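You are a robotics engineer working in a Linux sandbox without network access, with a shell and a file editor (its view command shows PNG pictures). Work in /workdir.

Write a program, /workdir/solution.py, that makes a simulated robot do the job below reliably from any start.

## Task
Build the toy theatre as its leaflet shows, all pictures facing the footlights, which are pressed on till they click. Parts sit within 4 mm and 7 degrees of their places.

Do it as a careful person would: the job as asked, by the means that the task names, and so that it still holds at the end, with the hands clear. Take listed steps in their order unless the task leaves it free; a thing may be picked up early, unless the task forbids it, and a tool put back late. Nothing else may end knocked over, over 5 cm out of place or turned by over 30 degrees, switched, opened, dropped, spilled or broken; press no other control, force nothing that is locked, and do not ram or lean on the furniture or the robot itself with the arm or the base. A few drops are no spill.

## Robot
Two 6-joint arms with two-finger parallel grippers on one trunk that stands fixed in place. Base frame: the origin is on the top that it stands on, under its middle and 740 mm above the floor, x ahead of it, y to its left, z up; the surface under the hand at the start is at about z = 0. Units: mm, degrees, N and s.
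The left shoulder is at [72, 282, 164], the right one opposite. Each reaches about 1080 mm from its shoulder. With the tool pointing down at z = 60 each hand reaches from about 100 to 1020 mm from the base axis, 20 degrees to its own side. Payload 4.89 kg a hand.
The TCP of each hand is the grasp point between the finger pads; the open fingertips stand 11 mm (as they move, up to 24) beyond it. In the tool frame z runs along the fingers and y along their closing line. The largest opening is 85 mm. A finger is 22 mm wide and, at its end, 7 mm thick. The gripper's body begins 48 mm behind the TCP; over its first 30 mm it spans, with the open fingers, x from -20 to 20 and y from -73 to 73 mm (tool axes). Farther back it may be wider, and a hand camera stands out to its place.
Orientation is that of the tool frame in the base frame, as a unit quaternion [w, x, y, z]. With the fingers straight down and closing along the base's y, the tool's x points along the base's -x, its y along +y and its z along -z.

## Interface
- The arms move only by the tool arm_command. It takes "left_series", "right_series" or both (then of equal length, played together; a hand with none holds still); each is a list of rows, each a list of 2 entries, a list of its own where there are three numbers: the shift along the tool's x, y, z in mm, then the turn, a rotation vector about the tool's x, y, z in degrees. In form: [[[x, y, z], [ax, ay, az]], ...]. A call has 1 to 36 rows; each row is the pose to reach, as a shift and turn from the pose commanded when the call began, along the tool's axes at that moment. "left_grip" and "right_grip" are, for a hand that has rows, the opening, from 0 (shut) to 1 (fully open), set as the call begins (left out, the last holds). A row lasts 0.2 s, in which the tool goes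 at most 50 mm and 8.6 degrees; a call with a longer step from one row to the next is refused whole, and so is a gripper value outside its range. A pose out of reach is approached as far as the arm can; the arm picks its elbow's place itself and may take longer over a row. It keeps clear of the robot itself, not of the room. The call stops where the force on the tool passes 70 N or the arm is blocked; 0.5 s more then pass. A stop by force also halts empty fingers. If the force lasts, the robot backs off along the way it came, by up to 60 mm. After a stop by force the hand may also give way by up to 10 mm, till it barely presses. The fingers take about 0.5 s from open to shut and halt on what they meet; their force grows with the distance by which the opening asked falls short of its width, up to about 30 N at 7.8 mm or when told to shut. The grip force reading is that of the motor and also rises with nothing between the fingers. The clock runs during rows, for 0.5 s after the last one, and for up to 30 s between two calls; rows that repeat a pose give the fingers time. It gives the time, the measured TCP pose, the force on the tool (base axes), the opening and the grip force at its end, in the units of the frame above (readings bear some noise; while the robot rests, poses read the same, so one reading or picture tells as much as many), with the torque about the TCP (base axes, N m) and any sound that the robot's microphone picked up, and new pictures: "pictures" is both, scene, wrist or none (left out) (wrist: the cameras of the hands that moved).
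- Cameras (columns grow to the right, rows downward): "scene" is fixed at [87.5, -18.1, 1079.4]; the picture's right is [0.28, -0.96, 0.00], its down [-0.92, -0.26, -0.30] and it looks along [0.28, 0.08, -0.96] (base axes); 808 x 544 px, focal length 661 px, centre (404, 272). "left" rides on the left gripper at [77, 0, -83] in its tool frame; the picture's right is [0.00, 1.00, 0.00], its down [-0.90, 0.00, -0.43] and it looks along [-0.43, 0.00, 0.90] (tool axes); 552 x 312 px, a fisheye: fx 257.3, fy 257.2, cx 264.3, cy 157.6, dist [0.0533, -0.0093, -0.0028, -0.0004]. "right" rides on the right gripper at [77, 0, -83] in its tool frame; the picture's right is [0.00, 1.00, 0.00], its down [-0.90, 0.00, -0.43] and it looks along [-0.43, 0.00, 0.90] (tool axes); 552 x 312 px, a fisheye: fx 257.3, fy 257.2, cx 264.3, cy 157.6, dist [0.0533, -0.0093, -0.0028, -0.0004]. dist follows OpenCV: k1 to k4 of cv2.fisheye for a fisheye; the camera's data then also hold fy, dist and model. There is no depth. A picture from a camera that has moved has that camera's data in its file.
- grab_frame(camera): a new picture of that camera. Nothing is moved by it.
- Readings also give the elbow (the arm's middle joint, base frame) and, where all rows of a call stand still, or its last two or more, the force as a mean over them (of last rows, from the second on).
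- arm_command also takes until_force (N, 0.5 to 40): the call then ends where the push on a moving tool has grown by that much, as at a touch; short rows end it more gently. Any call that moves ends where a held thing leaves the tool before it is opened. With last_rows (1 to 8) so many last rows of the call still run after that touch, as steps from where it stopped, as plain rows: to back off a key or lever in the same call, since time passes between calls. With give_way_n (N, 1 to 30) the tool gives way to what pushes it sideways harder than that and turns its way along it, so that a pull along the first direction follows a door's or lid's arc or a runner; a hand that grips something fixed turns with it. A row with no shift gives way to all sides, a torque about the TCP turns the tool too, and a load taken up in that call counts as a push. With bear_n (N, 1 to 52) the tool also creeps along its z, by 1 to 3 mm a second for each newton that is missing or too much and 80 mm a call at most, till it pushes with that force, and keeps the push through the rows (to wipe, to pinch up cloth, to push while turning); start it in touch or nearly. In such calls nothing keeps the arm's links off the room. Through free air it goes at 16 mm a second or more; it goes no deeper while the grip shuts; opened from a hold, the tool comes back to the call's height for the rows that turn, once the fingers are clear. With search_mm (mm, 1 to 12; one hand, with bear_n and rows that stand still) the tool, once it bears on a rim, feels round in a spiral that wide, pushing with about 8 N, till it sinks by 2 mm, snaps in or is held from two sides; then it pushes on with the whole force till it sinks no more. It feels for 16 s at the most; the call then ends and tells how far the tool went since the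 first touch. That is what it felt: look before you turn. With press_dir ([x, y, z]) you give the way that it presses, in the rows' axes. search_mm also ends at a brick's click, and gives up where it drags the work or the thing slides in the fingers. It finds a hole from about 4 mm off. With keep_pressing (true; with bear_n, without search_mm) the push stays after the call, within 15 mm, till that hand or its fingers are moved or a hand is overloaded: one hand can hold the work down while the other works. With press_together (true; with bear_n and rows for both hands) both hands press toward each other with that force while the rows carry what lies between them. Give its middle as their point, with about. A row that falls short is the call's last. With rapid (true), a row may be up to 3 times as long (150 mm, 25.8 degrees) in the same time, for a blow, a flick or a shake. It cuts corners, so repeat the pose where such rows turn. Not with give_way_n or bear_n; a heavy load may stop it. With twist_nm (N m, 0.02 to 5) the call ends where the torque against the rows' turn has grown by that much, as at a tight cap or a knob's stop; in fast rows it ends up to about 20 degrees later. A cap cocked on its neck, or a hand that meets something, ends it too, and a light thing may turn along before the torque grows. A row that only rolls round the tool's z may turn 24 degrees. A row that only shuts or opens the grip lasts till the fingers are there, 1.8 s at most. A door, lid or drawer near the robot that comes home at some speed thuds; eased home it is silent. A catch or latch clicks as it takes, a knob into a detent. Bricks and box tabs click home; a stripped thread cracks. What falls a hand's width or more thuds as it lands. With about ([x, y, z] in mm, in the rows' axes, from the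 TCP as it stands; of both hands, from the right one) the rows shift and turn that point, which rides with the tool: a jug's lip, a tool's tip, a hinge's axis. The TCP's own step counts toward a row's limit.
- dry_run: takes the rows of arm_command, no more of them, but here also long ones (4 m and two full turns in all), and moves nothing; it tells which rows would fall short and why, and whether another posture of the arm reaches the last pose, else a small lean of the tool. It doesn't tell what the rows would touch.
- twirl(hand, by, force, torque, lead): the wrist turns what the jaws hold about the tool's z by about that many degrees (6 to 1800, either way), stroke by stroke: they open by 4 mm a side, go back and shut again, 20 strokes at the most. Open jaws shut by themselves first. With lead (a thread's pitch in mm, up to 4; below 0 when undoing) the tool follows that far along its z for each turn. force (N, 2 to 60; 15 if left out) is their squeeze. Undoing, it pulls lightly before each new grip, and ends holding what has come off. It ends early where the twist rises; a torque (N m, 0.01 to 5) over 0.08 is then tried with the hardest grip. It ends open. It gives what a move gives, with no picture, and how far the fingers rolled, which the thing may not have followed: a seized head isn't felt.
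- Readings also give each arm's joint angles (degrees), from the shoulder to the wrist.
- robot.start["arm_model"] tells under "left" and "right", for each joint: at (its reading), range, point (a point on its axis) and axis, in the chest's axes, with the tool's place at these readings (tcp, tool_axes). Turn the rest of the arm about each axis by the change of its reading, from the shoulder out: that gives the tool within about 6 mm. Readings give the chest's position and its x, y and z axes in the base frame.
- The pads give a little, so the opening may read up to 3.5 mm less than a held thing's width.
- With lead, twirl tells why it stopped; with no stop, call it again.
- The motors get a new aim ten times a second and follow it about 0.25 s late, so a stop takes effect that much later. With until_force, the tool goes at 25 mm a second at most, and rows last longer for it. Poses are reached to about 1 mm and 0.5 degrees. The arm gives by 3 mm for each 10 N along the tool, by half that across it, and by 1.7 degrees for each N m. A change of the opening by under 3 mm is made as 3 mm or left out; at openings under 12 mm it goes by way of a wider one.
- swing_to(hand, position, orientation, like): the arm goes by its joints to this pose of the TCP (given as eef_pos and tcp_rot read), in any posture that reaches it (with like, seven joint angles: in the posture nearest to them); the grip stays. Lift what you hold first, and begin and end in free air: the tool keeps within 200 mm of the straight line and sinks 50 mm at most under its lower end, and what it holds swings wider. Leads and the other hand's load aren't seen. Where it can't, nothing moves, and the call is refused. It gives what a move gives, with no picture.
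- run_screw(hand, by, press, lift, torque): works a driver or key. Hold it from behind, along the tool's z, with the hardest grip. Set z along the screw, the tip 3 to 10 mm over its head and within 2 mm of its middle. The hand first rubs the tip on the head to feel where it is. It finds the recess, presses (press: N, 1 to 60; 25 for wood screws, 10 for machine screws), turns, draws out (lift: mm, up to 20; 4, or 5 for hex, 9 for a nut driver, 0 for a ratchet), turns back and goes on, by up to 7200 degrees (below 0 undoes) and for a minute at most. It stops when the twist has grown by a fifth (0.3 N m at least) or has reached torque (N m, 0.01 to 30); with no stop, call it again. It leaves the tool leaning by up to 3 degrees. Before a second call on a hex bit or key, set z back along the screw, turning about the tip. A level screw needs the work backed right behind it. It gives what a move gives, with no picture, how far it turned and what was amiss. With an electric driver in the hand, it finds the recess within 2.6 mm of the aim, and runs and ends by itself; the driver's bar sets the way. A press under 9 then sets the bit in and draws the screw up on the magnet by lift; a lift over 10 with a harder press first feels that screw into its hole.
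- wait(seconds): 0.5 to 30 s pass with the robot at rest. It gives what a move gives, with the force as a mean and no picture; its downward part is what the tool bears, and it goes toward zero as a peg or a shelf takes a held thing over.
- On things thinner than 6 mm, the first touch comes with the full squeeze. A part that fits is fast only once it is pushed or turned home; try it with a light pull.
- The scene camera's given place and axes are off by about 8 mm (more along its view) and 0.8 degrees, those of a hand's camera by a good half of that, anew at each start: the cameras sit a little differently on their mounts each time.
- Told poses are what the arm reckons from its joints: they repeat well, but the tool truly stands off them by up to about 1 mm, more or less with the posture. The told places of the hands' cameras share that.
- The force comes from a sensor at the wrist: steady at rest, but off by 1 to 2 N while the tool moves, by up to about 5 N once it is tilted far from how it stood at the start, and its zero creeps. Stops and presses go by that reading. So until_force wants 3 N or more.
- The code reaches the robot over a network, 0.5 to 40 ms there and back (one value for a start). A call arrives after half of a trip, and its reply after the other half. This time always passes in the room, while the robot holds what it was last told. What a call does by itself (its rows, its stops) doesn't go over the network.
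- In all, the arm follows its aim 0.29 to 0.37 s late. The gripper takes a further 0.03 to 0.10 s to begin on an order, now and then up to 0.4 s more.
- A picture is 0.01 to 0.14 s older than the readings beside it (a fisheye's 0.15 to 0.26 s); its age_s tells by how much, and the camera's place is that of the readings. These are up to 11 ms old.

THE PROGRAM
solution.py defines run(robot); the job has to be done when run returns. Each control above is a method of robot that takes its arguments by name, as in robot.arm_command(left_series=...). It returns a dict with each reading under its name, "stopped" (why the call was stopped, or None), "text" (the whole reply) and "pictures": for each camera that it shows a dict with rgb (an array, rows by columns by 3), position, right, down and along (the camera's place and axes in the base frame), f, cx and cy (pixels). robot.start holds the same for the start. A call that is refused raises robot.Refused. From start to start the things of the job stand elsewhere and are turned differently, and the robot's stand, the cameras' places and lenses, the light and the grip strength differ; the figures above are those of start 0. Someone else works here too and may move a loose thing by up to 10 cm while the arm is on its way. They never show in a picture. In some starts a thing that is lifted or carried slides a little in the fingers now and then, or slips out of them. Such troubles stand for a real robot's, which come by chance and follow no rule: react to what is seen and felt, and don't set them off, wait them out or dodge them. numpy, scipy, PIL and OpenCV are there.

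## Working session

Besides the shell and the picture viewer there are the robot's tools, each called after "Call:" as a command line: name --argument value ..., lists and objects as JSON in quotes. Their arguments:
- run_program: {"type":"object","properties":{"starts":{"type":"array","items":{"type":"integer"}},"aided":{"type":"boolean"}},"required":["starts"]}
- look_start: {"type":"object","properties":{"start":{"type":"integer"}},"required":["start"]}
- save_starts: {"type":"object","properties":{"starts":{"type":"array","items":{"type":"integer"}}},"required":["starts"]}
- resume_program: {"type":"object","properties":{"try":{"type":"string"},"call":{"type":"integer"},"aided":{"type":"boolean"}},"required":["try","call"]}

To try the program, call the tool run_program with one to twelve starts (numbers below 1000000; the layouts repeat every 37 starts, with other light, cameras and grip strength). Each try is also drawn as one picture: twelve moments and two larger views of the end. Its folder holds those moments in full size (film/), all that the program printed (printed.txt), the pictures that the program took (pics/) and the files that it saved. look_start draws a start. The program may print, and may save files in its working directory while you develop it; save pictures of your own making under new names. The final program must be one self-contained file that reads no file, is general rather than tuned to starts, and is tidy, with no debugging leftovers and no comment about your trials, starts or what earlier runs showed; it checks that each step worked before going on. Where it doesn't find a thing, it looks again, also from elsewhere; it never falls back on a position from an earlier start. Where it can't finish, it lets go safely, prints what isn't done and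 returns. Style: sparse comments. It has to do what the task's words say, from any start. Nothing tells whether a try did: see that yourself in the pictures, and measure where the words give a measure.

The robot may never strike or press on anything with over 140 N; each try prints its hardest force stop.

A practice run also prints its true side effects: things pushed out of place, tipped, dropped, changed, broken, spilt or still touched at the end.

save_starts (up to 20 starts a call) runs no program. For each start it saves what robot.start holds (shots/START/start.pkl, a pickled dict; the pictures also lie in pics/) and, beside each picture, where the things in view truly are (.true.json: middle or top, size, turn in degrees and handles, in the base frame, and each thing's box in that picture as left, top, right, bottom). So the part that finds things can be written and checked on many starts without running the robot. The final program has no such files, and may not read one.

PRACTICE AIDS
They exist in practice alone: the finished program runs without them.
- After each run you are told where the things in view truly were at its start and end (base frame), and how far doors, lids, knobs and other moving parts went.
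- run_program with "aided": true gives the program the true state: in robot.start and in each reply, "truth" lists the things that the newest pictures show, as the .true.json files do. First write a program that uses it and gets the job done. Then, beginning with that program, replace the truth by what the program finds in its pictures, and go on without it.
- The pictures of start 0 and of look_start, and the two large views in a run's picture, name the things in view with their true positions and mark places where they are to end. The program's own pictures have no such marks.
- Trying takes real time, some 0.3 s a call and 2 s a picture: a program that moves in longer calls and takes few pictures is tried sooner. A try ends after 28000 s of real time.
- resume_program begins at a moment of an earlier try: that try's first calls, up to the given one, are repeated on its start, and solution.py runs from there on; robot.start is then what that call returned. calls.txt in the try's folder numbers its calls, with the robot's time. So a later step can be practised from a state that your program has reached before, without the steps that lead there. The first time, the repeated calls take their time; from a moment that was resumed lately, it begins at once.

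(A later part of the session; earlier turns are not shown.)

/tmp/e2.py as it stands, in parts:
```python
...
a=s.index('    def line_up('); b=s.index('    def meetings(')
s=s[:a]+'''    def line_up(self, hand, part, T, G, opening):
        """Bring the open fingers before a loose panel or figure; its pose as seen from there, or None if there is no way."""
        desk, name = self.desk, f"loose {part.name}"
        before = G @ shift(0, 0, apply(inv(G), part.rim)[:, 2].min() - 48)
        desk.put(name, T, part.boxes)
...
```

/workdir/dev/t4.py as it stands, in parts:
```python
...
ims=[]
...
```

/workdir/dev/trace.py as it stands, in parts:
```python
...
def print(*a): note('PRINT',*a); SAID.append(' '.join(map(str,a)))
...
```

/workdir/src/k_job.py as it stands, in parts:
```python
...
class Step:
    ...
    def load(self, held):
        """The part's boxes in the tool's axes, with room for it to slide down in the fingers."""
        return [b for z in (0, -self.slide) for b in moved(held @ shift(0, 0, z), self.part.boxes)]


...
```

Call:
run_program --starts '[123,124,125,126,127,128,129,130,131,132]'

```text
start 123: the program ran to its end; ended at 871 s after 475 calls; force stops 0; side effects: none; picture: runs/044_start123/film.png
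truly, at the start (base frame, mm): theatre stage middle [343.0, 35.0, 14.0], turned -84.0 degrees; waves panel middle [291.0, 279.0, 27.0], turned -90.0 degrees; sailing boat figure middle [414.0, -284.0, 44.0], turned -90.0 degrees; whale figure middle [414.0, -185.0, 37.0], turned -90.0 degrees; lighthouse figure middle [484.0, -225.0, 58.0], turned -90.0 degrees; houses panel middle [361.0, 279.0, 41.0], turned -90.0 degrees; fir tree figure middle [483.0, -295.0, 59.0], turned -90.0 degrees; clock tower figure middle [484.0, -155.0, 60.0], turned -90.0 degrees; hills panel middle [431.0, 279.0, 54.0], turned -90.0 degrees; sky panel middle [503.0, 279.0, 68.0], turned -90.0 degrees; pillar middle [413.0, -379.0, 77.0], turned -90.0 degrees; finial middle [183.0, 439.0, 16.0], turned 61.0 degrees; pillar middle [483.0, -380.0, 77.0], turned -90.0 degrees; finial middle [262.0, 271.0, 25.0], turned 166.0 degrees; theatre header middle [312.0, -381.0, 30.0], turned -117.0 degrees; footlight middle [154.0, 230.0, 9.0], turned -97.0 degrees
truly, at the end (base frame, mm): theatre stage middle [346.0, 34.0, 14.0], turned -84.0 degrees; waves panel middle [294.0, 29.0, 25.0], turned -84.0 degrees; sailing boat figure middle [312.0, 71.0, 42.0], turned -84.0 degrees; whale figure middle [318.0, 5.0, 35.0], turned -85.0 degrees; lighthouse figure middle [346.0, -31.0, 56.0], turned -84.0 degrees; houses panel middle [361.0, 36.0, 39.0], turned -84.0 degrees; fir tree figure middle [378.0, 97.0, 57.0], turned -84.0 degrees; clock tower figure middle [380.0, 43.0, 58.0], turned -84.0 degrees; hills panel middle [406.0, 40.0, 52.0], turned -84.0 degrees; sky panel middle [425.0, 41.0, 66.0], turned -85.0 degrees; pillar middle [258.0, 124.0, 75.0], turned -85.0 degrees; finial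 middle [258.0, 124.0, 148.0], turned 156.0 degrees; pillar middle [278.0, -71.0, 75.0], turned -84.0 degrees; finial middle [277.0, -72.0, 148.0], turned 82.0 degrees; theatre header middle [268.0, 27.0, 146.0], turned -84.0 degrees; footlight middle [270.0, -13.0, 29.0], turned 29.0 degrees
footlight 1: in place
footlight 2: in place
waves: in place
whale: in place
boat: in place
houses: in place
lighthouse: in place
hills: in place
clock tower: in place
fir tree: in place
sky: in place
pillar 1: in place
pillar 2: in place
header: in place
finial 1: in place
finial 2: in place
The theatre is built.

start 124: the program ran to its end; ended at 846 s after 467 calls; force stops 0; side effects: none; picture: runs/044_start124/film.png
truly, at the start (base frame, mm): theatre stage middle [348.0, 38.0, 14.0], turned -89.0 degrees; waves panel middle [291.0, 279.0, 27.0], turned -90.0 degrees; sailing boat figure middle [404.0, -288.0, 44.0], turned -89.0 degrees; whale figure middle [401.0, -188.0, 37.0], turned -89.0 degrees; lighthouse figure middle [472.0, -226.0, 58.0], turned -89.0 degrees; houses panel middle [361.0, 279.0, 41.0], turned -90.0 degrees; fir tree figure middle [474.0, -296.0, 59.0], turned -89.0 degrees; clock tower figure middle [470.0, -156.0, 60.0], turned -89.0 degrees; hills panel middle [431.0, 279.0, 54.0], turned -90.0 degrees; sky panel middle [503.0, 279.0, 68.0], turned -90.0 degrees; pillar middle [406.0, -383.0, 77.0], turned -89.0 degrees; pillar middle [476.0, -381.0, 77.0], turned -89.0 degrees; finial middle [427.0, 488.0, 25.0], turned 29.0 degrees; theatre header middle [246.0, -234.0, 30.0], turned -140.0 degrees; footlight middle [135.0, 313.0, 9.0], turned 155.0 degrees; footlight middle [325.0, 530.0, 9.0], turned -24.0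 degrees
truly, at the end (base frame, mm): theatre stage middle [346.0, 38.0, 14.0], turned -88.0 degrees; waves panel middle [295.0, 36.0, 25.0], turned -88.0 degrees; sailing boat figure middle [315.0, 77.0, 42.0], turned -88.0 degrees; whale figure middle [317.0, 10.0, 35.0], turned -88.0 degrees; lighthouse figure middle [340.0, -27.0, 56.0], turned -88.0 degrees; houses panel middle [360.0, 38.0, 39.0], turned -88.0 degrees; fir tree figure middle [380.0, 98.0, 57.0], turned -88.0 degrees; clock tower figure middle [381.0, 44.0, 58.0], turned -89.0 degrees; hills panel middle [406.0, 40.0, 52.0], turned -88.0 degrees; sky panel middle [426.0, 40.0, 66.0], turned -88.0 degrees; pillar middle [265.0, 133.0, 75.0], turned -88.0 degrees; finial middle [265.0, 133.0, 148.0], turned 153.0 degrees; pillar middle [271.0, -63.0, 75.0], turned -88.0 degrees; finial middle [271.0, -63.0, 148.0], turned -59.0 degrees; theatre header middle [268.0, 35.0, 146.0], turned -88.0 degrees; footlight middle [265.0, 75.0, 29.0], turned -112.0 degrees
footlight 1: in place
footlight 2: in place
waves: in place
whale: in place
boat: in place
houses: in place
lighthouse: in place
hills: in place
clock tower: in place
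fir tree: in place
sky: in place
pillar 1: in place
pillar 2: in place
header: in place
finial 1: in place
finial 2: in place
The theatre is built.

start 125: the program ran to its end; ended at 1185 s after 600 calls; force stops 0; side effects: none; picture: runs/044_start125/film.png
truly, at the start (base frame, mm): theatre stage middle [321.0, 18.0, 14.0], turned -90.0 degrees; waves panel middle [291.0, 279.0, 27.0], turned -90.0 degrees; sailing boat figure middle [394.0, -300.0, 44.0], turned -92.0 degrees; whale figure middle [396.0, -201.0, 37.0], turned -92.0 degrees; lighthouse figure middle [465.0, -242.0, 58.0], turned -92.0 degrees; houses panel middle [361.0, 279.0, 41.0], turned -90.0 degrees; fir tree figure middle [463.0, -312.0, 59.0], turned -92.0 degrees; clock tower figure middle [467.0, -172.0, 60.0], turned -92.0 degrees; hills panel middle [431.0, 279.0, 54.0], turned -90.0 degrees; sky panel middle [503.0, 279.0, 68.0], turned -90.0 degrees; pillar middle [391.0, -395.0, 77.0], turned -92.0 degrees; finial middle [306.0, 408.0, 25.0], turned 41.0 degrees; pillar middle [461.0, -397.0, 77.0], turned -92.0 degrees; theatre header middle [343.0, -277.0, 30.0], turned -93.0 degrees; footlight middle [201.0, 410.0, 9.0], turned 3.0 degrees; footlight middle [425.0, 492.0, 18.0], turned -45.0 degrees
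truly, at the end (base frame, mm): theatre stage middle [320.0, 20.0, 14.0], turned -90.0 degrees; waves panel middle [268.0, 20.0, 25.0], turned -90.0 degrees; sailing boat figure middle [290.0, 60.0, 42.0], turned -90.0 degrees; whale figure middle [289.0, -7.0, 35.0], turned -90.0 degrees; lighthouse figure middle [313.0, -44.0, 56.0], turned -90.0 degrees; houses panel middle [334.0, 20.0, 39.0], turned -90.0 degrees; fir tree figure middle [356.0, 80.0, 57.0], turned -90.0 degrees; clock tower figure middle [359.0, 25.0, 58.0], turned -90.0 degrees; hills panel middle [380.0, 20.0, 52.0], turned -90.0 degrees; sky panel middle [403.0, 19.0, 66.0], turned -90.0 degrees; pillar middle [242.0, 118.0, 75.0], turned -90.0 degrees; finial middle [242.0, 118.0, 148.0], turned -49.0 degrees; pillar middle [242.0, -78.0, 75.0], turned -90.0 degrees; finial middle [242.0, -78.0, 148.0], turned 22.0 degrees; theatre header middle [242.0, 19.0, 146.0], turned -90.0 degrees; footlight middle [240.0, 60.0, 29.0], turned 75.0 degrees
footlight 1: in place
footlight 2: in place
waves: in place
whale: in place
boat: in place
houses: in place
lighthouse: in place
hills: in place
clock tower: in place
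fir tree: in place
sky: in place
pillar 1: in place
pillar 2: in place
header: in place
finial 1: in place
finial 2: no loose finial is in sight
finial 2: in place
The theatre is built.

start 126: the program ran to its end; ended at 828 s after 434 calls; force stops 0; side effects: none; picture: runs/044_start126/film.png
truly, at the start (base frame, mm): theatre stage middle [336.0, 134.0, 14.0], turned -90.0 degrees; waves panel middle [291.0, 379.0, 27.0], turned -90.0 degrees; sailing boat figure middle [381.0, -182.0, 44.0], turned -92.0 degrees; whale figure middle [386.0, -82.0, 37.0], turned -92.0 degrees; lighthouse figure middle [454.0, -125.0, 58.0], turned -92.0 degrees; houses panel middle [361.0, 379.0, 41.0], turned -90.0 degrees; fir tree figure middle [451.0, -195.0, 59.0], turned -92.0 degrees; clock tower figure middle [457.0, -55.0, 60.0], turned -92.0 degrees; hills panel middle [431.0, 379.0, 54.0], turned -90.0 degrees; sky panel middle [503.0, 379.0, 68.0], turned -90.0 degrees; pillar middle [377.0, -277.0, 77.0], turned -92.0 degrees; finial middle [463.0, 621.0, 16.0], turned -51.0 degrees; pillar middle [447.0, -280.0, 77.0], turned -92.0 degrees; finial middle [500.0, 243.0, 16.0], turned -52.0 degrees; theatre header middle [344.0, -192.0, 30.0], turned -90.0 degrees; footlight middle [224.0, 369.0, 8.0], turned 168.0 degrees
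truly, at the end (base frame, mm): theatre stage middle [336.0, 134.0, 14.0], turned -90.0 degrees; waves panel middle [284.0, 134.0, 25.0], turned -90.0 degrees; sailing boat figure middle [306.0, 174.0, 42.0], turned -90.0 degrees; whale figure middle [306.0, 108.0, 35.0], turned -90.0 degrees; lighthouse figure middle [328.0, 70.0, 56.0], turned -90.0 degrees; houses panel middle [350.0, 134.0, 39.0], turned -90.0 degrees; fir tree figure middle [372.0, 194.0, 57.0], turned -90.0 degrees; clock tower figure middle [372.0, 139.0, 58.0], turned -90.0 degrees; hills panel middle [396.0, 134.0, 52.0], turned -90.0 degrees; sky panel middle [416.0, 134.0, 66.0], turned -90.0 degrees; pillar middle [258.0, 232.0, 75.0], turned -90.0 degrees; finial middle [258.0, 37.0, 148.0], turned 145.0 degrees; pillar middle [258.0, 36.0, 75.0], turned -90.0 degrees; finial middle [258.0, 232.0, 148.0], turned -142.0 degrees; theatre header middle [258.0, 134.0, 146.0], turned -90.0 degrees; footlight middle [256.0, 174.0, 29.0], turned 173.0 degrees
footlight 1: in place
footlight 2: in place
waves: in place
whale: in place
boat: in place
houses: in place
lighthouse: in place
hills: in place
clock tower: in place
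fir tree: in place
sky: in place
pillar 1: in place
pillar 2: in place
header: in place
finial 1: in place
finial 2: in place
The theatre is built.

start 127: the program ran to its end; ended at 845 s after 459 calls; force stops 0; side effects: none; picture: runs/044_start127/film.png
truly, at the start (base frame, mm): theatre stage middle [336.0, 34.0, 14.0], turned -90.0 degrees; waves panel middle [291.0, 279.0, 27.0], turned -90.0 degrees; sailing boat figure middle [405.0, -280.0, 44.0], turned -91.0 degrees; whale figure middle [406.0, -181.0, 37.0], turned -91.0 degrees; lighthouse figure middle [476.0, -221.0, 58.0], turned -91.0 degrees; houses panel middle [361.0, 279.0, 41.0], turned -90.0 degrees; fir tree figure middle [475.0, -291.0, 59.0], turned -91.0 degrees; clock tower figure middle [476.0, -151.0, 60.0], turned -91.0 degrees; hills panel middle [431.0, 279.0, 54.0], turned -90.0 degrees; sky panel middle [503.0, 279.0, 68.0], turned -90.0 degrees; pillar middle [404.0, -375.0, 77.0], turned -91.0 degrees; finial middle [184.0, 166.0, 16.0], turned -12.0 degrees; pillar middle [474.0, -376.0, 77.0], turned -91.0 degrees; finial middle [261.0, 246.0, 25.0], turned 103.0 degrees; theatre header middle [305.0, -356.0, 30.0], turned -115.0 degrees; footlight middle [135.0, 295.0, 9.0], turned 2.0 degrees
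truly, at the end (base frame, mm): theatre stage middle [344.0, 36.0, 14.0], turned -90.0 degrees; waves panel middle [292.0, 36.0, 25.0], turned -90.0 degrees; sailing boat figure middle [314.0, 76.0, 42.0], turned -90.0 degrees; whale figure middle [313.0, 10.0, 35.0], turned -90.0 degrees; lighthouse figure middle [333.0, -28.0, 56.0], turned -90.0 degrees; houses panel middle [359.0, 36.0, 39.0], turned -90.0 degrees; fir tree figure middle [380.0, 95.0, 57.0], turned -90.0 degrees; clock tower figure middle [380.0, 41.0, 58.0], turned -90.0 degrees; hills panel middle [404.0, 35.0, 52.0], turned -90.0 degrees; sky panel middle [424.0, 34.0, 66.0], turned -91.0 degrees; pillar middle [266.0, 134.0, 75.0], turned -91.0 degrees; finial middle [266.0, 134.0, 148.0], turned -102.0 degrees; pillar middle [265.0, -62.0, 75.0], turned -90.0 degrees; finial middle [265.0, -62.0, 148.0], turned 12.0 degrees; theatre header middle [265.0, 35.0, 146.0], turned -90.0 degrees; footlight middle [264.0, 76.0, 29.0], turned 110.0 degrees
footlight 1: in place
footlight 2: in place
waves: in place
whale: in place
boat: in place
houses: in place
lighthouse: in place
hills: in place
clock tower: in place
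fir tree: in place
sky: in place
pillar 1: in place
pillar 2: in place
header: in place
finial 1: in place
finial 2: in place
The theatre is built.

start 128: the program ran to its end; ended at 2908 s after 1474 calls; force stops 0; side effects: none; picture: runs/044_start128/film.png
truly, at the start (base frame, mm): theatre stage middle [361.0, 35.0, 14.0], turned -89.0 degrees; waves panel middle [291.0, 279.0, 27.0], turned -90.0 degrees; sailing boat figure middle [391.0, -286.0, 44.0], turned -93.0 degrees; whale figure middle [396.0, -187.0, 37.0], turned -93.0 degrees; lighthouse figure middle [464.0, -230.0, 58.0], turned -93.0 degrees; houses panel middle [361.0, 279.0, 41.0], turned -90.0 degrees; fir tree figure middle [461.0, -300.0, 59.0], turned -93.0 degrees; clock tower figure middle [467.0, -160.0, 60.0], turned -93.0 degrees; hills panel middle [431.0, 279.0, 54.0], turned -90.0 degrees; sky panel middle [503.0, 279.0, 68.0], turned -90.0 degrees; pillar middle [387.0, -381.0, 77.0], turned -93.0 degrees; finial middle [218.0, 298.0, 16.0], turned -173.0 degrees; pillar middle [457.0, -385.0, 77.0], turned -93.0 degrees; theatre header middle [203.0, -230.0, 27.0], turned 60.0 degrees; footlight middle [193.0, 410.0, 9.0], turned 149.0 degrees; footlight middle [260.0, 407.0, 18.0], turned -156.0 degrees
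truly, at the end (base frame, mm): theatre stage middle [366.0, 38.0, 14.0], turned -90.0 degrees; waves panel middle [314.0, 38.0, 25.0], turned -90.0 degrees; sailing boat figure middle [334.0, 78.0, 42.0], turned -90.0 degrees; whale figure middle [336.0, 12.0, 35.0], turned -90.0 degrees; lighthouse figure middle [360.0, -26.0, 56.0], turned -90.0 degrees; houses panel middle [380.0, 38.0, 39.0], turned -90.0 degrees; fir tree figure middle [404.0, 98.0, 57.0], turned -90.0 degrees; clock tower figure middle [402.0, 43.0, 58.0], turned -90.0 degrees; hills panel middle [426.0, 38.0, 52.0], turned -90.0 degrees; sky panel middle [446.0, 38.0, 66.0], turned -90.0 degrees; pillar middle [287.0, 136.0, 75.0], turned -90.0 degrees; finial middle [288.0, 136.0, 148.0], turned -68.0 degrees; pillar middle [288.0, -60.0, 75.0], turned -90.0 degrees; theatre header middle [288.0, 38.0, 146.0], turned -90.0 degrees; footlight middle [286.0, 78.0, 29.0], turned -166.0 degrees; footlight middle [286.0, -2.0, 29.0], turned 99.0 degrees
footlight 1: in place
footlight 2: in place
waves: in place
whale: in place
boat: in place
houses: in place
lighthouse: in place
hills: in place
clock tower: in place
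fir tree: in place
sky: in place
pillar 1: in place
pillar 2: in place
header: in place
finial 1: in place
finial 2: no loose finial is in sight
finial 2: no loose finial is in sight
finial 2: no loose finial is in sight
finial 2: no loose finial is in sight
finial 2: no loose finial is in sight
finial 2: no loose finial is in sight
finial 2: no loose finial is in sight
finial 2: no loose finial is in sight
Stopped: no loose finial is in sight. Not done: finial 2.

start 129: the program ran to its end; ended at 1015 s after 625 calls; force stops 0; side effects: none; picture: runs/044_start129/film.png
truly, at the start (base frame, mm): theatre stage middle [216.0, 88.0, 14.0], turned -94.0 degrees; waves panel middle [191.0, 329.0, 27.0], turned -90.0 degrees; sailing boat figure middle [302.0, -232.0, 44.0], turned -89.0 degrees; whale figure middle [301.0, -133.0, 37.0], turned -89.0 degrees; lighthouse figure middle [371.0, -172.0, 58.0], turned -89.0 degrees; houses panel middle [261.0, 329.0, 41.0], turned -90.0 degrees; fir tree figure middle [372.0, -242.0, 59.0], turned -89.0 degrees; clock tower figure middle [371.0, -102.0, 60.0], turned -89.0 degrees; hills panel middle [331.0, 329.0, 54.0], turned -90.0 degrees; sky panel middle [403.0, 329.0, 68.0], turned -90.0 degrees; pillar middle [303.0, -327.0, 77.0], turned -89.0 degrees; finial middle [501.0, 512.0, 16.0], turned 113.0 degrees; pillar middle [373.0, -327.0, 77.0], turned -89.0 degrees; finial middle [159.0, 490.0, 25.0], turned -77.0 degrees; theatre header middle [228.0, -294.0, 30.0], turned 91.0 degrees; footlight middle [137.0, 306.0, 9.0], turned -131.0 degrees
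truly, at the end (base frame, mm): theatre stage middle [216.0, 88.0, 14.0], turned -93.0 degrees; waves panel middle [165.0, 91.0, 25.0], turned -94.0 degrees; sailing boat figure middle [187.0, 129.0, 42.0], turned -93.0 degrees; whale figure middle [185.0, 63.0, 35.0], turned -94.0 degrees; lighthouse figure middle [205.0, 24.0, 56.0], turned -93.0 degrees; houses panel middle [230.0, 87.0, 39.0], turned -94.0 degrees; fir tree figure middle [256.0, 145.0, 57.0], turned -93.0 degrees; clock tower figure middle [255.0, 90.0, 58.0], turned -93.0 degrees; hills panel middle [276.0, 84.0, 52.0], turned -93.0 degrees; sky panel middle [298.0, 83.0, 66.0], turned -93.0 degrees; pillar middle [144.0, 190.0, 75.0], turned -94.0 degrees; finial middle [144.0, 190.0, 148.0], turned 19.0 degrees; pillar middle [132.0, -6.0, 75.0], turned -94.0 degrees; finial middle [133.0, -6.0, 148.0], turned 157.0 degrees; theatre header middle [139.0, 93.0, 146.0], turned -93.0 degrees; footlight middle [134.0, 53.0, 29.0], turned 161.0 degrees
footlight 1: in place
footlight 2: in place
waves: in place
whale: in place
boat: in place
houses: in place
lighthouse: in place
hills: in place
clock tower: in place
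fir tree: in place
sky: in place
pillar 1: in place
pillar 2: in place
header: in place
finial 1: in place
finial 2: in place
The theatre is built.

start 130: the program ran to its end; ended at 907 s after 471 calls; force stops 0; side effects: none; picture: runs/044_start130/film.png
truly, at the start (base frame, mm): theatre stage middle [338.0, 44.0, 14.0], turned -92.0 degrees; waves panel middle [291.0, 279.0, 27.0], turned -90.0 degrees; sailing boat figure middle [392.0, -288.0, 44.0], turned -94.0 degrees; whale figure middle [398.0, -188.0, 37.0], turned -94.0 degrees; lighthouse figure middle [466.0, -232.0, 58.0], turned -94.0 degrees; houses panel middle [361.0, 279.0, 41.0], turned -90.0 degrees; fir tree figure middle [461.0, -302.0, 59.0], turned -94.0 degrees; clock tower figure middle [470.0, -163.0, 60.0], turned -94.0 degrees; hills panel middle [431.0, 279.0, 54.0], turned -90.0 degrees; sky panel middle [503.0, 279.0, 68.0], turned -90.0 degrees; pillar middle [386.0, -383.0, 77.0], turned -94.0 degrees; finial middle [197.0, 200.0, 16.0], turned -170.0 degrees; pillar middle [456.0, -387.0, 77.0], turned -94.0 degrees; finial middle [187.0, 324.0, 16.0], turned -50.0 degrees; theatre header middle [235.0, -306.0, 30.0], turned -36.0 degrees; footlight middle [243.0, 341.0, 8.0], turned -92.0 degrees
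truly, at the end (base frame, mm): theatre stage middle [344.0, 46.0, 14.0], turned -93.0 degrees; waves panel middle [292.0, 49.0, 25.0], turned -93.0 degrees; sailing boat figure middle [316.0, 88.0, 42.0], turned -93.0 degrees; whale figure middle [313.0, 21.0, 35.0], turned -93.0 degrees; lighthouse figure middle [333.0, -17.0, 56.0], turned -93.0 degrees; houses panel middle [359.0, 46.0, 39.0], turned -93.0 degrees; fir tree figure middle [381.0, 104.0, 57.0], turned -93.0 degrees; clock tower figure middle [383.0, 49.0, 58.0], turned -93.0 degrees; hills panel middle [404.0, 43.0, 52.0], turned -93.0 degrees; sky panel middle [424.0, 42.0, 66.0], turned -93.0 degrees; pillar middle [271.0, 148.0, 75.0], turned -93.0 degrees; finial middle [272.0, 148.0, 148.0], turned 97.0 degrees; pillar middle [261.0, -48.0, 75.0], turned -93.0 degrees; finial middle [262.0, -48.0, 148.0], turned 81.0 degrees; theatre header middle [266.0, 49.0, 146.0], turned -93.0 degrees; footlight middle [266.0, 90.0, 29.0], turned -8.0 degrees
footlight 1: in place
footlight 2: in place
waves: in place
whale: in place
boat: in place
houses: in place
lighthouse: in place
hills: in place
clock tower: in place
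fir tree: in place
sky: in place
pillar 1: in place
pillar 2: in place
header: in place
finial 1: in place
finial 2: in place
The theatre is built.

start 131: the program ran to its end; ended at 807 s after 453 calls; force stops 0; side effects: none; picture: runs/044_start131/film.png
truly, at the start (base frame, mm): theatre stage middle [328.0, 46.0, 14.0], turned -87.0 degrees; waves panel middle [291.0, 279.0, 27.0], turned -90.0 degrees; sailing boat figure middle [396.0, -295.0, 44.0], turned -98.0 degrees; whale figure middle [409.0, -197.0, 37.0], turned -98.0 degrees; lighthouse figure middle [473.0, -245.0, 58.0], turned -98.0 degrees; houses panel middle [361.0, 279.0, 41.0], turned -90.0 degrees; fir tree figure middle [464.0, -315.0, 59.0], turned -98.0 degrees; clock tower figure middle [482.0, -176.0, 60.0], turned -98.0 degrees; hills panel middle [431.0, 279.0, 54.0], turned -90.0 degrees; sky panel middle [503.0, 279.0, 68.0], turned -90.0 degrees; pillar middle [383.0, -390.0, 77.0], turned -98.0 degrees; finial middle [344.0, 492.0, 25.0], turned 177.0 degrees; pillar middle [452.0, -399.0, 77.0], turned -98.0 degrees; finial middle [137.0, 305.0, 16.0], turned -47.0 degrees; theatre header middle [252.0, -346.0, 30.0], turned -125.0 degrees; footlight middle [195.0, 328.0, 9.0], turned 106.0 degrees
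truly, at the end (base frame, mm): theatre stage middle [332.0, 48.0, 14.0], turned -87.0 degrees; waves panel middle [281.0, 45.0, 25.0], turned -87.0 degrees; sailing boat figure middle [299.0, 86.0, 42.0], turned -87.0 degrees; whale figure middle [303.0, 20.0, 35.0], turned -87.0 degrees; lighthouse figure middle [328.0, -17.0, 56.0], turned -87.0 degrees; houses panel middle [348.0, 49.0, 39.0], turned -87.0 degrees; fir tree figure middle [362.0, 109.0, 57.0], turned -87.0 degrees; clock tower figure middle [368.0, 55.0, 58.0], turned -87.0 degrees; hills panel middle [392.0, 51.0, 52.0], turned -87.0 degrees; sky panel middle [409.0, 51.0, 66.0], turned -87.0 degrees; pillar middle [249.0, 141.0, 75.0], turned -87.0 degrees; finial middle [260.0, -54.0, 148.0], turned 89.0 degrees; pillar middle [260.0, -55.0, 75.0], turned -87.0 degrees; finial middle [249.0, 141.0, 148.0], turned -44.0 degrees; theatre header middle [254.0, 43.0, 146.0], turned -87.0 degrees; footlight middle [250.0, 83.0, 29.0], turned -158.0 degrees
footlight 1: in place
footlight 2: in place
waves: in place
whale: in place
boat: in place
houses: in place
lighthouse: in place
hills: in place
clock tower: in place
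fir tree: in place
sky: in place
pillar 1: in place
pillar 2: in place
header: in place
finial 1: in place
finial 2: in place
The theatre is built.

start 132: the program ran to its end; ended at 2576 s after 1288 calls; force stops 0; side effects: none; picture: runs/044_start132/film.png
truly, at the start (base frame, mm): theatre stage middle [336.0, 134.0, 14.0], turned -90.0 degrees; waves panel middle [291.0, 379.0, 27.0], turned -90.0 degrees; sailing boat figure middle [406.0, -189.0, 44.0], turned -89.0 degrees; whale figure middle [404.0, -89.0, 37.0], turned -89.0 degrees; lighthouse figure middle [475.0, -127.0, 58.0], turned -89.0 degrees; houses panel middle [361.0, 379.0, 41.0], turned -90.0 degrees; fir tree figure middle [476.0, -197.0, 59.0], turned -89.0 degrees; clock tower figure middle [473.0, -57.0, 60.0], turned -89.0 degrees; hills panel middle [431.0, 379.0, 54.0], turned -90.0 degrees; sky panel middle [503.0, 379.0, 68.0], turned -90.0 degrees; pillar middle [408.0, -284.0, 77.0], turned -89.0 degrees; finial middle [150.0, 304.0, 16.0], turned 161.0 degrees; pillar middle [478.0, -282.0, 77.0], turned -89.0 degrees; finial middle [406.0, 594.0, 25.0], turned 104.0 degrees; theatre header middle [348.0, -205.0, 30.0], turned 101.0 degrees; footlight middle [193.0, 159.0, 9.0], turned -168.0 degrees
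truly, at the end (base frame, mm): theatre stage middle [344.0, 136.0, 14.0], turned -91.0 degrees; waves panel middle [291.0, 137.0, 25.0], turned -91.0 degrees; sailing boat figure middle [313.0, 176.0, 42.0], turned -91.0 degrees; whale figure middle [314.0, 111.0, 35.0], turned -91.0 degrees; lighthouse figure middle [335.0, 72.0, 56.0], turned -91.0 degrees; houses panel middle [358.0, 136.0, 39.0], turned -91.0 degrees; fir tree figure middle [378.0, 196.0, 57.0], turned -91.0 degrees; clock tower figure middle [377.0, 141.0, 58.0], turned -91.0 degrees; hills panel middle [404.0, 136.0, 52.0], turned -91.0 degrees; sky panel middle [424.0, 135.0, 66.0], turned -91.0 degrees; pillar middle [267.0, 235.0, 75.0], turned -91.0 degrees; finial middle [267.0, 236.0, 148.0], turned 159.0 degrees; pillar middle [264.0, 39.0, 75.0], turned -91.0 degrees; theatre header middle [266.0, 137.0, 146.0], turned -91.0 degrees; footlight middle [263.0, 97.0, 29.0], turned 104.0 degrees; footlight middle [264.0, 177.0, 29.0], turned -159.0 degrees
footlight 1: in place
footlight 2: in place
waves: in place
whale: in place
boat: in place
houses: in place
lighthouse: in place
hills: in place
clock tower: in place
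fir tree: in place
sky: in place
pillar 1: in place
pillar 2: in place
header: in place
finial 1: in place
finial 2: it has slipped out of the left hand
finial 2: no loose finial is in sight
finial 2: no loose finial is in sight
finial 2: no loose finial is in sight
finial 2: no loose finial is in sight
finial 2: no loose finial is in sight
finial 2: no loose finial is in sight
finial 2: no loose finial is in sight
Stopped: no loose finial is in sight. Not done: finial 2.
```

View /workdir/runs/044_start128/film.png

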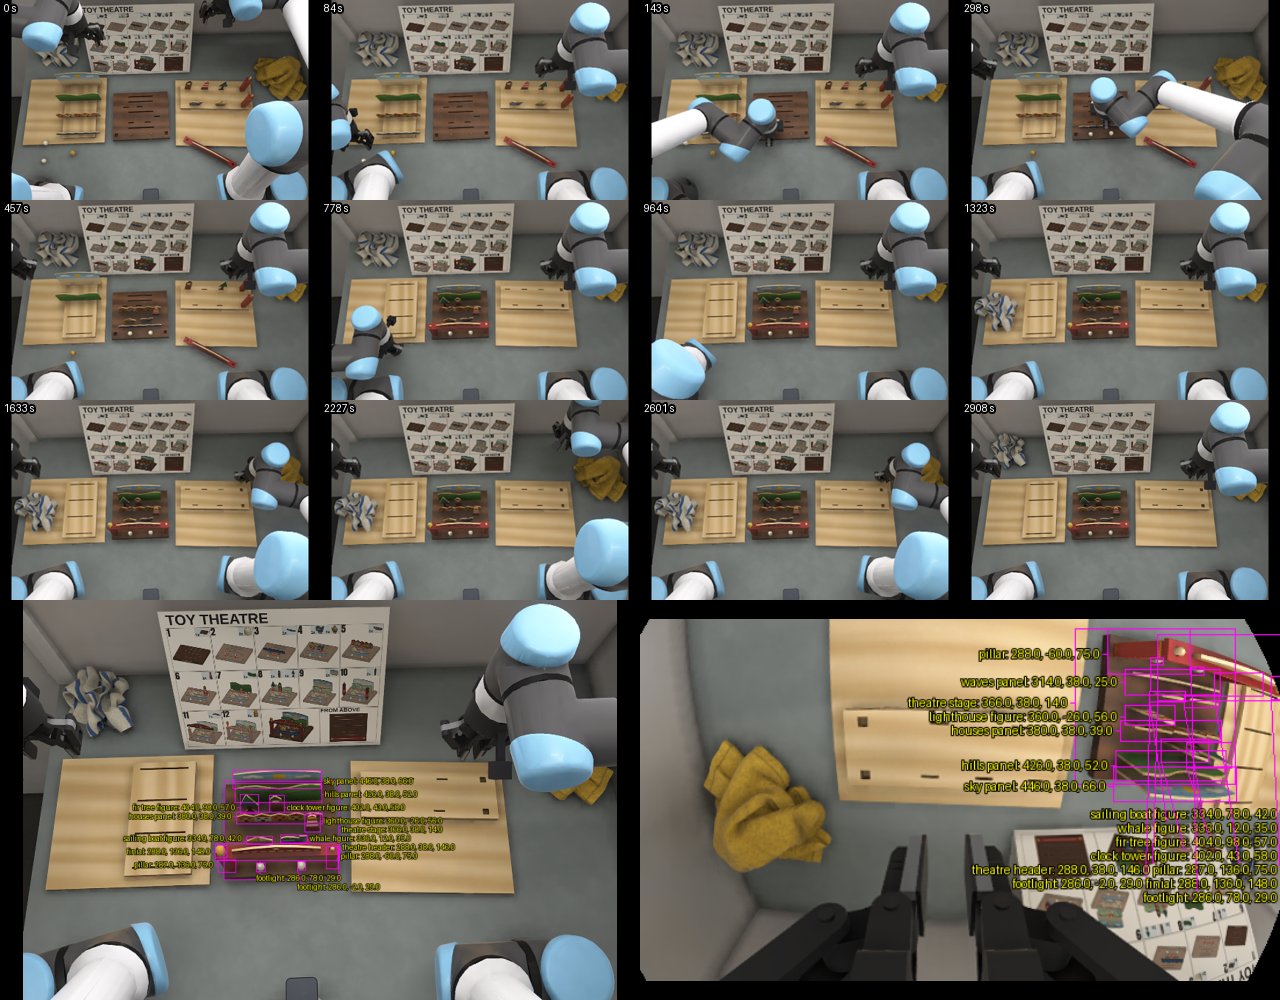

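View /workdir/runs/044_start132/film.png

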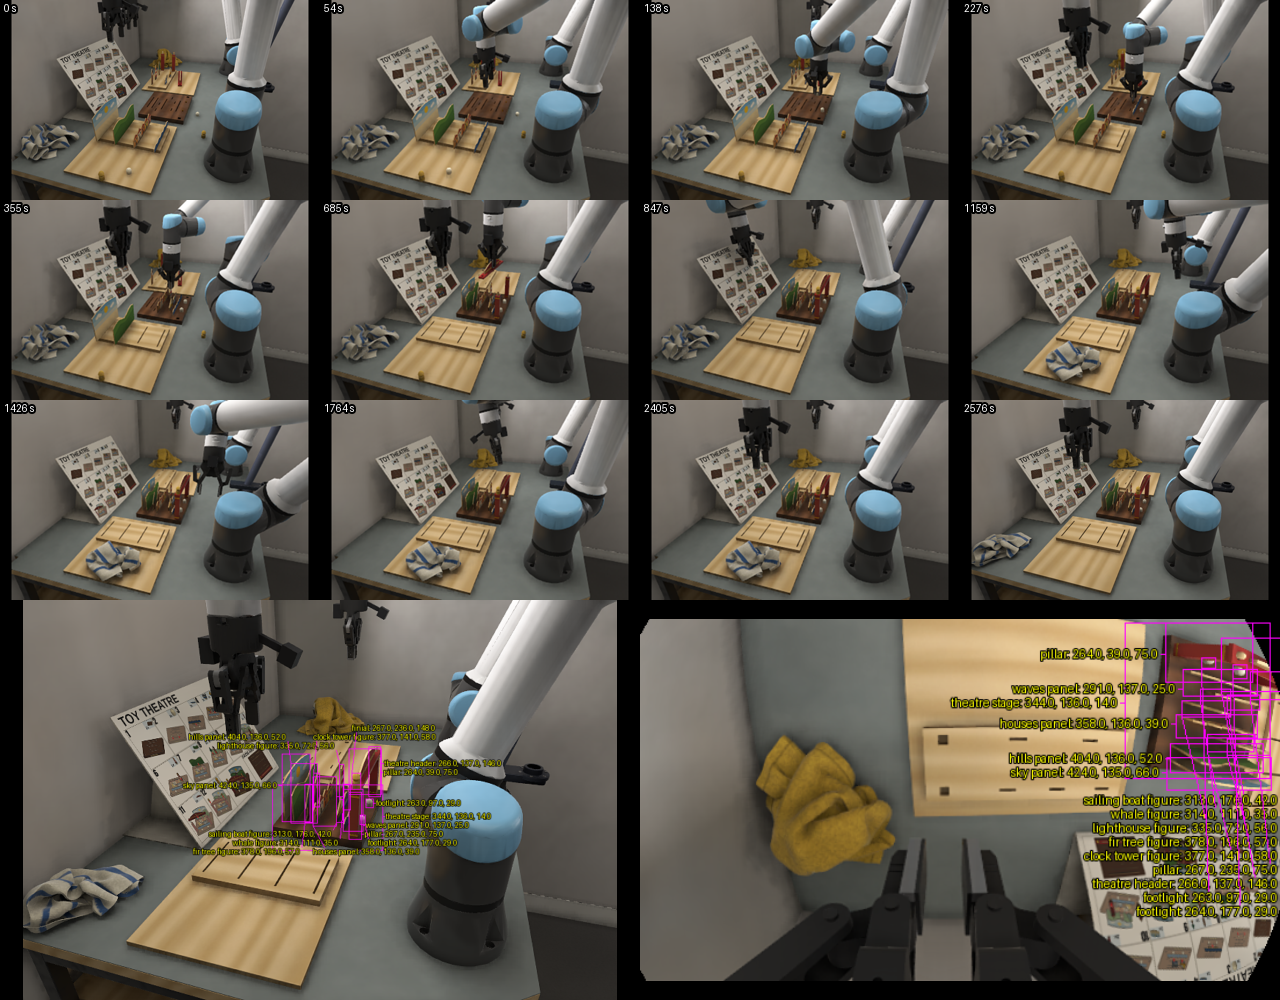

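```bash
cd /workdir; cp solution.py tmp/solution_044.py; rm -rf tmp/src_044; cp -r src tmp/src_044; sed -n '/    def notice/,/    def find_in_slot/p;/^class Cloth/,$p' src/h_desk.py
```

```text
    def notice(self, views, solids=(FOOTLIGHT, FINIAL, HEADER)):
        """Note where these views suggest loose parts."""
        floor = floor_at(PLAN, self.supports())
        known = self.solids(BASES) + self.things["walls"] + self.things["stage"][1:]
        P = np.dstack([PLAN, floor + 6]).reshape(-1, 3)
        free = np.minimum(distance(P, known), distance(P, self.things["leaflet"]) - 6).reshape(floor.shape)
        for solid in solids:
            if solid is HEADER:
                if "header" in self.things:
                    continue
                plan = blank(shade_plan(views, "red", 15, self.solids(BASES)), self.poses["stage"], (106, 120))
                T, score = match(np.where(free > 6, plan, np.float32(-1)), (12, 110), (28, 126), range(0, 180, 4))
                found = [(score + 0.1, T)] if score > 0.1 else []
            elif solid is PILLAR:
                red = shade_plan(views, "red", floor + 9, self.boxes(["walls", *BASES])) > 0
                plan = ndimage.gaussian_filter(1.0 * red * (free > 6), 4)
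                found = [(plan[k], shift(*PLAN[k], floor[k])) for k in peaks(plan, 0.33, 3)]
            else:
                plan = knob_plan(views, solid, floor + solid.height / 2 + 1, self.solids()) * (free > 8)
                found = [(plan[k], shift(*PLAN[k], floor[k])) for k in peaks(plan, 0.12)]
            for score, T in found:
                self.lead(solid, score, T)

    def heaps(self, views, radius):
        """Middles of the creased patches that are at least this broad."""
        P = np.dstack([PLAN, 30 + 0 * PLAN[..., 0]])
        free = distance(P.reshape(-1, 3), self.solids() + self.things["walls"] + self.things["stage"]).reshape(P.shape[:2]) > 12
        depth = CELL * ndimage.distance_transform_edt(ndimage.gaussian_filter(free * crease_plan(views, self.solids()), 8) > 0.5)
        labels, count = ndimage.label(depth > 30)
        return [P[labels == k].mean(0) for k in range(1, count + 1) if depth[labels == k].max() > radius]

    def lead(self, solid, score, T):
        """Keep a place where a part may be, unless a close look there has shown none. Returns its name."""
        same = [lead for lead in self.leads[solid] if norm((lead[1] - T)[:2, 3]) < 14]
        if same and (same[0][0] < 0 or same[0][0] > score) and score < 1:
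            return same[0][2]
        for lead in same:
            self.remove(lead[2])
        name = f"loose {solid.name} {next(self.count)}"
        self.leads[solid].append((score, T, name))
        if score > 0.33:
            self.put(name, T, solid.boxes)
        return name

    def find(self, solid, near):
        """Pose and name of a loose part; the desk is searched outward from `near` if need be."""
        sweep, doubtful = self.sweep(near), 6
        while True:
            score, T, name = max(self.leads[solid], key=lambda lead: lead[0], default=(0, None, None))
            if score < 0.33:
                view = next(sweep, None)
                if view:
                    self.notice([view], [solid])
                    continue
                if score <= 0 or not doubtful:
                    self.leads[solid].clear()
                    raise Missing(f"no loose {solid.name} is in sight")
                doubtful -= 1
            found, views = (self.inspect_header(T) if solid is HEADER else self.inspect_pillar(T, name) if solid is PILLAR
                            else self.inspect_knob(solid, T))
            self.remove(name)
            if found is not None:
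                for _, _, other in [] if solid in KNOBS else list(self.leads[solid]):
                    self.remove(other)
                return found, self.lead(solid, 1.0, found)
            self.leads[solid].append((-1.0, T, name))
            if views and score > 0.5:
                self.notice(views, [solid])

    def find_in_slot(self, part):
class Cloth:
    """A crumpled cloth on the desk, which may hide a part."""

    def __init__(self, desk, p):
        self.desk, self.p, self.home = desk, p, None

    def look(self):
        """Note where it lies now; False if it does not show."""
        views = []
        for view in itertools.islice(self.desk.close_views(self.p, (0, -45, 45, -90, 90), ((76, 300), (66, 280))), 3):
            views.append(view)
            for p in sorted(self.desk.heaps(views, 40), key=lambda p: norm(p - self.p)):
                if norm(p - self.p) < 130:
                    self.p = p
                    return True
        return False

    def move(self, goal, within):
        """Pinch it up and let it down at the goal, till it is seen to lie there."""
        desk = self.desk
        desk.remove("cloth")
        for aside in (0, 0, 20, -20, 0, 30):
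            if not self.look():
                raise Blocked("the cloth is not where it was")
            if self.home is None:
                self.home = self.p
            if norm((goal - self.p)[:2]) < within:
                return
            hand = desk.hand_for(self.p)
            G, H = (down((p[0], p[1] + aside, floor_at(p, desk.supports()) + up)) for p, up in ((self.p, 36), (goal, 45)))
            way = [shift(0, 0, 380) @ G, shift(0, 0, 380) @ H, H]
            if desk.go(hand, shift(0, 0, 90) @ G, then=[G] + way, grip=50):
                hand.line(G, step=8, until_force=6)
                hand.grip(0)
                if 0.8 < hand.width < 12:
                    any(hand.line(T, step=15) for T in way)
                    self.p = np.r_[hand.T[:2, 3], self.p[2]]
                hand.grip(60)
                hand.line(shift(0, 0, 90) @ hand.aim, step=15)
        raise Blocked("the cloth does not come to lie in its place")

    def lay_aside(self, spots):
        """Move it to the most open of these spots on its side of the desk."""
        things = self.desk.boxes(RACK_BOXES)
        self.move(max(spots, key=lambda p: min(distance(p[None], things)[0], 90) - abs(norm(p - self.p) - 280) / 5), 70)
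        self.desk.put("cloth", shift(self.p), [box((-80, -80, -30), (80, 80, 40))])

    def put_back(self):
        if self.home is not None:
            self.move(self.home, 25)
            self.home = None


def laid(T, supports):
    """The header's pose when it rests there on what lies under it."""
    T = flat(*T[:2, 3], yaw_of(T))
    s = np.linspace(-110, 110, 111)
    floor = np.max([floor_at(apply(T, np.column_stack([x + 0 * s, s, 0 * s])), supports) for x in (-3, 3)], 0)
    z, slope = min(((floor - k * s).max() + abs(k), k) for k in np.linspace(-0.25, 0.25, 251))
    return T @ shift(0, 0, z) @ turn(X, math.degrees(math.atan(slope)))


def painted_side(views, T, blockers):
    """Toward 1 if the crest's painted face is at -x of this pose, toward -1 if it is at +x."""
    votes = []
    for view in views:
        eye = unit(apply(inv(T), view.T[:3, 3]))
        P = apply(T, [(math.copysign(2, eye[0]), y, z) for y in range(-42, 43, 4) for z in (23, 26, 29)])
        P = P[seen(view, P, blockers)]
        if abs(eye[0]) > 0.25 and len(P) > 20:
            votes.append(-math.copysign(1, eye[0]) * np.clip((np.median(view.colours(P)[0]) - 0.55) / 0.2, -1, 1))
    return float(np.mean(votes)) if votes else 0.0
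```

```bash
cd /workdir; ls runs/044_start128/film runs/044_start132/film | tr '\n' ' '; cat > dev/pl.py <<'E'
# list pictures with time, camera place
import json,glob,sys,os
run=sys.argv[1]; t0,t1=map(float,sys.argv[2:4])
T={int(l.split()[0]):float(l.split()[1]) for l in open(f'/workdir/runs/{run}/calls.txt')}
for f in sorted(glob.glob(f'/workdir/runs/{run}/pics/*.json'),key=lambda f:int(os.path.basename(f).split('_')[0])):
    n=int(os.path.basename(f).split('_')[0]); d=json.load(open(f))
    if t0<=d.get('time',T.get(n,0))<=t1: print(os.path.basename(f)[:-5],d.get('time',T.get(n)),[round(x) for x in d['position']],end='; ')
E
python dev/pl.py 044_start128 1000 1350; echo; cat $(ls runs/044_start128/pics/*.json | head -5 | tail -1); ls runs/044_start128/pics | wc -l; grep -l "finial 2: no loose" runs/*/printed.txt runs/*/calls.log
```

```text
runs/044_start128/film: 00_0s.png 01_84s.png 02_143s.png 03_298s.png 04_457s.png 05_778s.png 06_964s.png 07_1323s.png 08_1633s.png 09_2227s.png 10_2601s.png 11_2908s.png  runs/044_start132/film: 00_0s.png 01_54s.png 02_138s.png 03_227s.png 04_355s.png 05_685s.png 06_847s.png 07_1159s.png 08_1426s.png 09_1764s.png 10_2405s.png 11_2576s.png 539_right 1009.2 [307, -186, 299]; 542_right 1014.2 [306, -187, 268]; 545_right 1022.0 [543, -186, 299]; 547_right 1027.5 [330, -468, 299]; 549_right 1031.1 [514, -302, 268]; 553_left 1036.7 [298, 557, 219]; 555_left 1041.8 [387, 482, 219]; 559_left 1053.0 [150, 46, 218]; 562_left 1059.4 [388, 707, 218]; 564_left 1062.5 [547, 477, 145]; 566_left 1065.5 [638, 567, 146]; 568_left 1070.2 [595, 522, 145]; 570_left 1074.1 [595, 395, 146]; 573_left 1081.9 [152, 706, 218]; 577_left 1091.0 [394, 362, 155]; 579_left 1095.4 [485, 454, 154]; 581_left 1100.1 [387, 257, 219]; 583_left 1104.3 [624, 482, 218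]; 585_left 1109.0 [151, 257, 219]; 587_left 1112.2 [624, 707, 218]; 589_left 1115.0 [562, 478, 146]; 591_left 1122.0 [653, 570, 145]; 593_left 1125.4 [470, -116, 219]; 597_right 1131.6 [386, 33, 218]; 600_right 1140.4 [150, 32, 219]; 602_right 1144.7 [368, -391, 170]; 604_right 1146.7 [460, -300, 169]; 606_right 1149.7 [488, -332, 156]; 608_right 1155.2 [423, -359, 155]; 610_right 1164.2 [469, -341, 219]; 612_right 1174.5 [386, -193, 219]; 614_right 1178.2 [369, -411, 219]; 616_right 1179.7 [624, -193, 218]; 620_left 1187.4 [457, 591, 146]; 622_left 1191.1 [548, 681, 146]; 624_left 1195.6 [307, 451, 156]; 628_left 1203.0 [306, 269, 154]; 630_left 1208.4 [342, 588, 146]; 632_left 1212.3 [433, 680, 146]; 634_left 1216.4 [268, 362, 155]; 636_left 1219.0 [359, 453, 155]; 638_left 1222.4 [310, 364, 155]; 640_left 1226.0 [401, 455, 155]; 644_right 1232.4 [386, -386, 156]; 646_right 1238.9 [478, -294, 156]; 651_left 1251.1 [588, 447, 319]; 653_left 1256.1 [648, 500, 320]; 662_left 1272.2 [545, 441, 284]; 673_left 1293.8 [305, 440, 319]; 675_left 1298.8 [592, 485, 298]; 677_left 1305.1 [544, 489, 298]; 679_left 1308.3 [544, 263, 298]; 682_left 1314.4 [308, 489, 298]; 684_left 1318.1 [307, 264, 299]; 686_left 1322.6 [94, 320, 298]; 688_left 1326.5 [544, 39, 298]; 690_left 1330.8 [307, 39, 298]; 694_right 1340.0 [544, -186, 298]; 698_left 1345.6 [71, 38, 298]; 
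{"position": [412.0, -270.1, 426.5], "right": [-0.0011, 1.0, 0.0003], "down": [0.9721, 0.001, 0.2347], "along": [0.2347, 0.0004, -0.9721], "f": 257.3, "cx": 264.3, "cy": 157.6, "fy": 257.2, "dist": [0.0533, -0.0093, -0.0028, -0.0004], "model": "fisheye", "age_s": 0.231}982
runs/024_start14/printed.txt
runs/025_start17/printed.txt
runs/026_start17/printed.txt
runs/027_start51/printed.txt
runs/044_start125/printed.txt
runs/044_start128/printed.txt
runs/044_start132/printed.txt
runs/024_start14/calls.log
runs/025_start17/calls.log
runs/026_start17/calls.log
runs/027_start51/calls.log
```

```bash
cd /workdir; cat > dev/ps.py <<'E'
import sys,glob,cv2,numpy as np
run=sys.argv[1]; cols=int(sys.argv[2]); ims=[]
for n in sys.argv[3:]:
    f=glob.glob(f'/workdir/runs/{run}/pics/{n}_*.png')[0]; im=cv2.imread(f); cv2.putText(im,n,(4,14),0,0.5,(0,255,255),1); ims.append(im)
while len(ims)%cols: ims.append(0*ims[0])
cv2.imwrite('/workdir/tmp/a.png',np.vstack([np.hstack(ims[i:i+cols]) for i in range(0,len(ims),cols)]))
E
python dev/ps.py 044_start128 3 583 587 651 653 662 673 675 677 682; grep -n "find finial\|inspect\|> move\|fit_knob" runs/026_start17/calls.log | tail -8 | cut -c1-160
```

```text
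776:# fit_knob 2v finial [ 432.  -400.    38.5] => [T(478.1,-381.5,30.5|y-179.8 t87) 0.31 0.02]
781:# fit_knob 2v finial [ 478.  -386.    24.5] => [T(442.5,-392.7,16.9|y-45.0 t88) 0.37 0.11]
787:# fit_knob 2v finial [548.  588.   15.5] => [T(585.2,568.4,8.0|y-135.0 t89) 0.37 0.00]
793:# fit_knob 2v finial [ 398.  -386.    38.5] => [T(409.7,-413.0,30.5|y22.1 t87) 0.28 0.02]
802:# > move [377.1  440.01   9.  ] 70
819:# fit_knob 2v finial [650.  464.   15.5] => [T(649.5,464.1,0.3|y-0.0 t0) 0.91 0.62]
822:# find finial => [T(649.6,464.1,0.3|y16.9 t0) loose finial 75]
849:# > move [638.04 402.61  30.  ] 25
```

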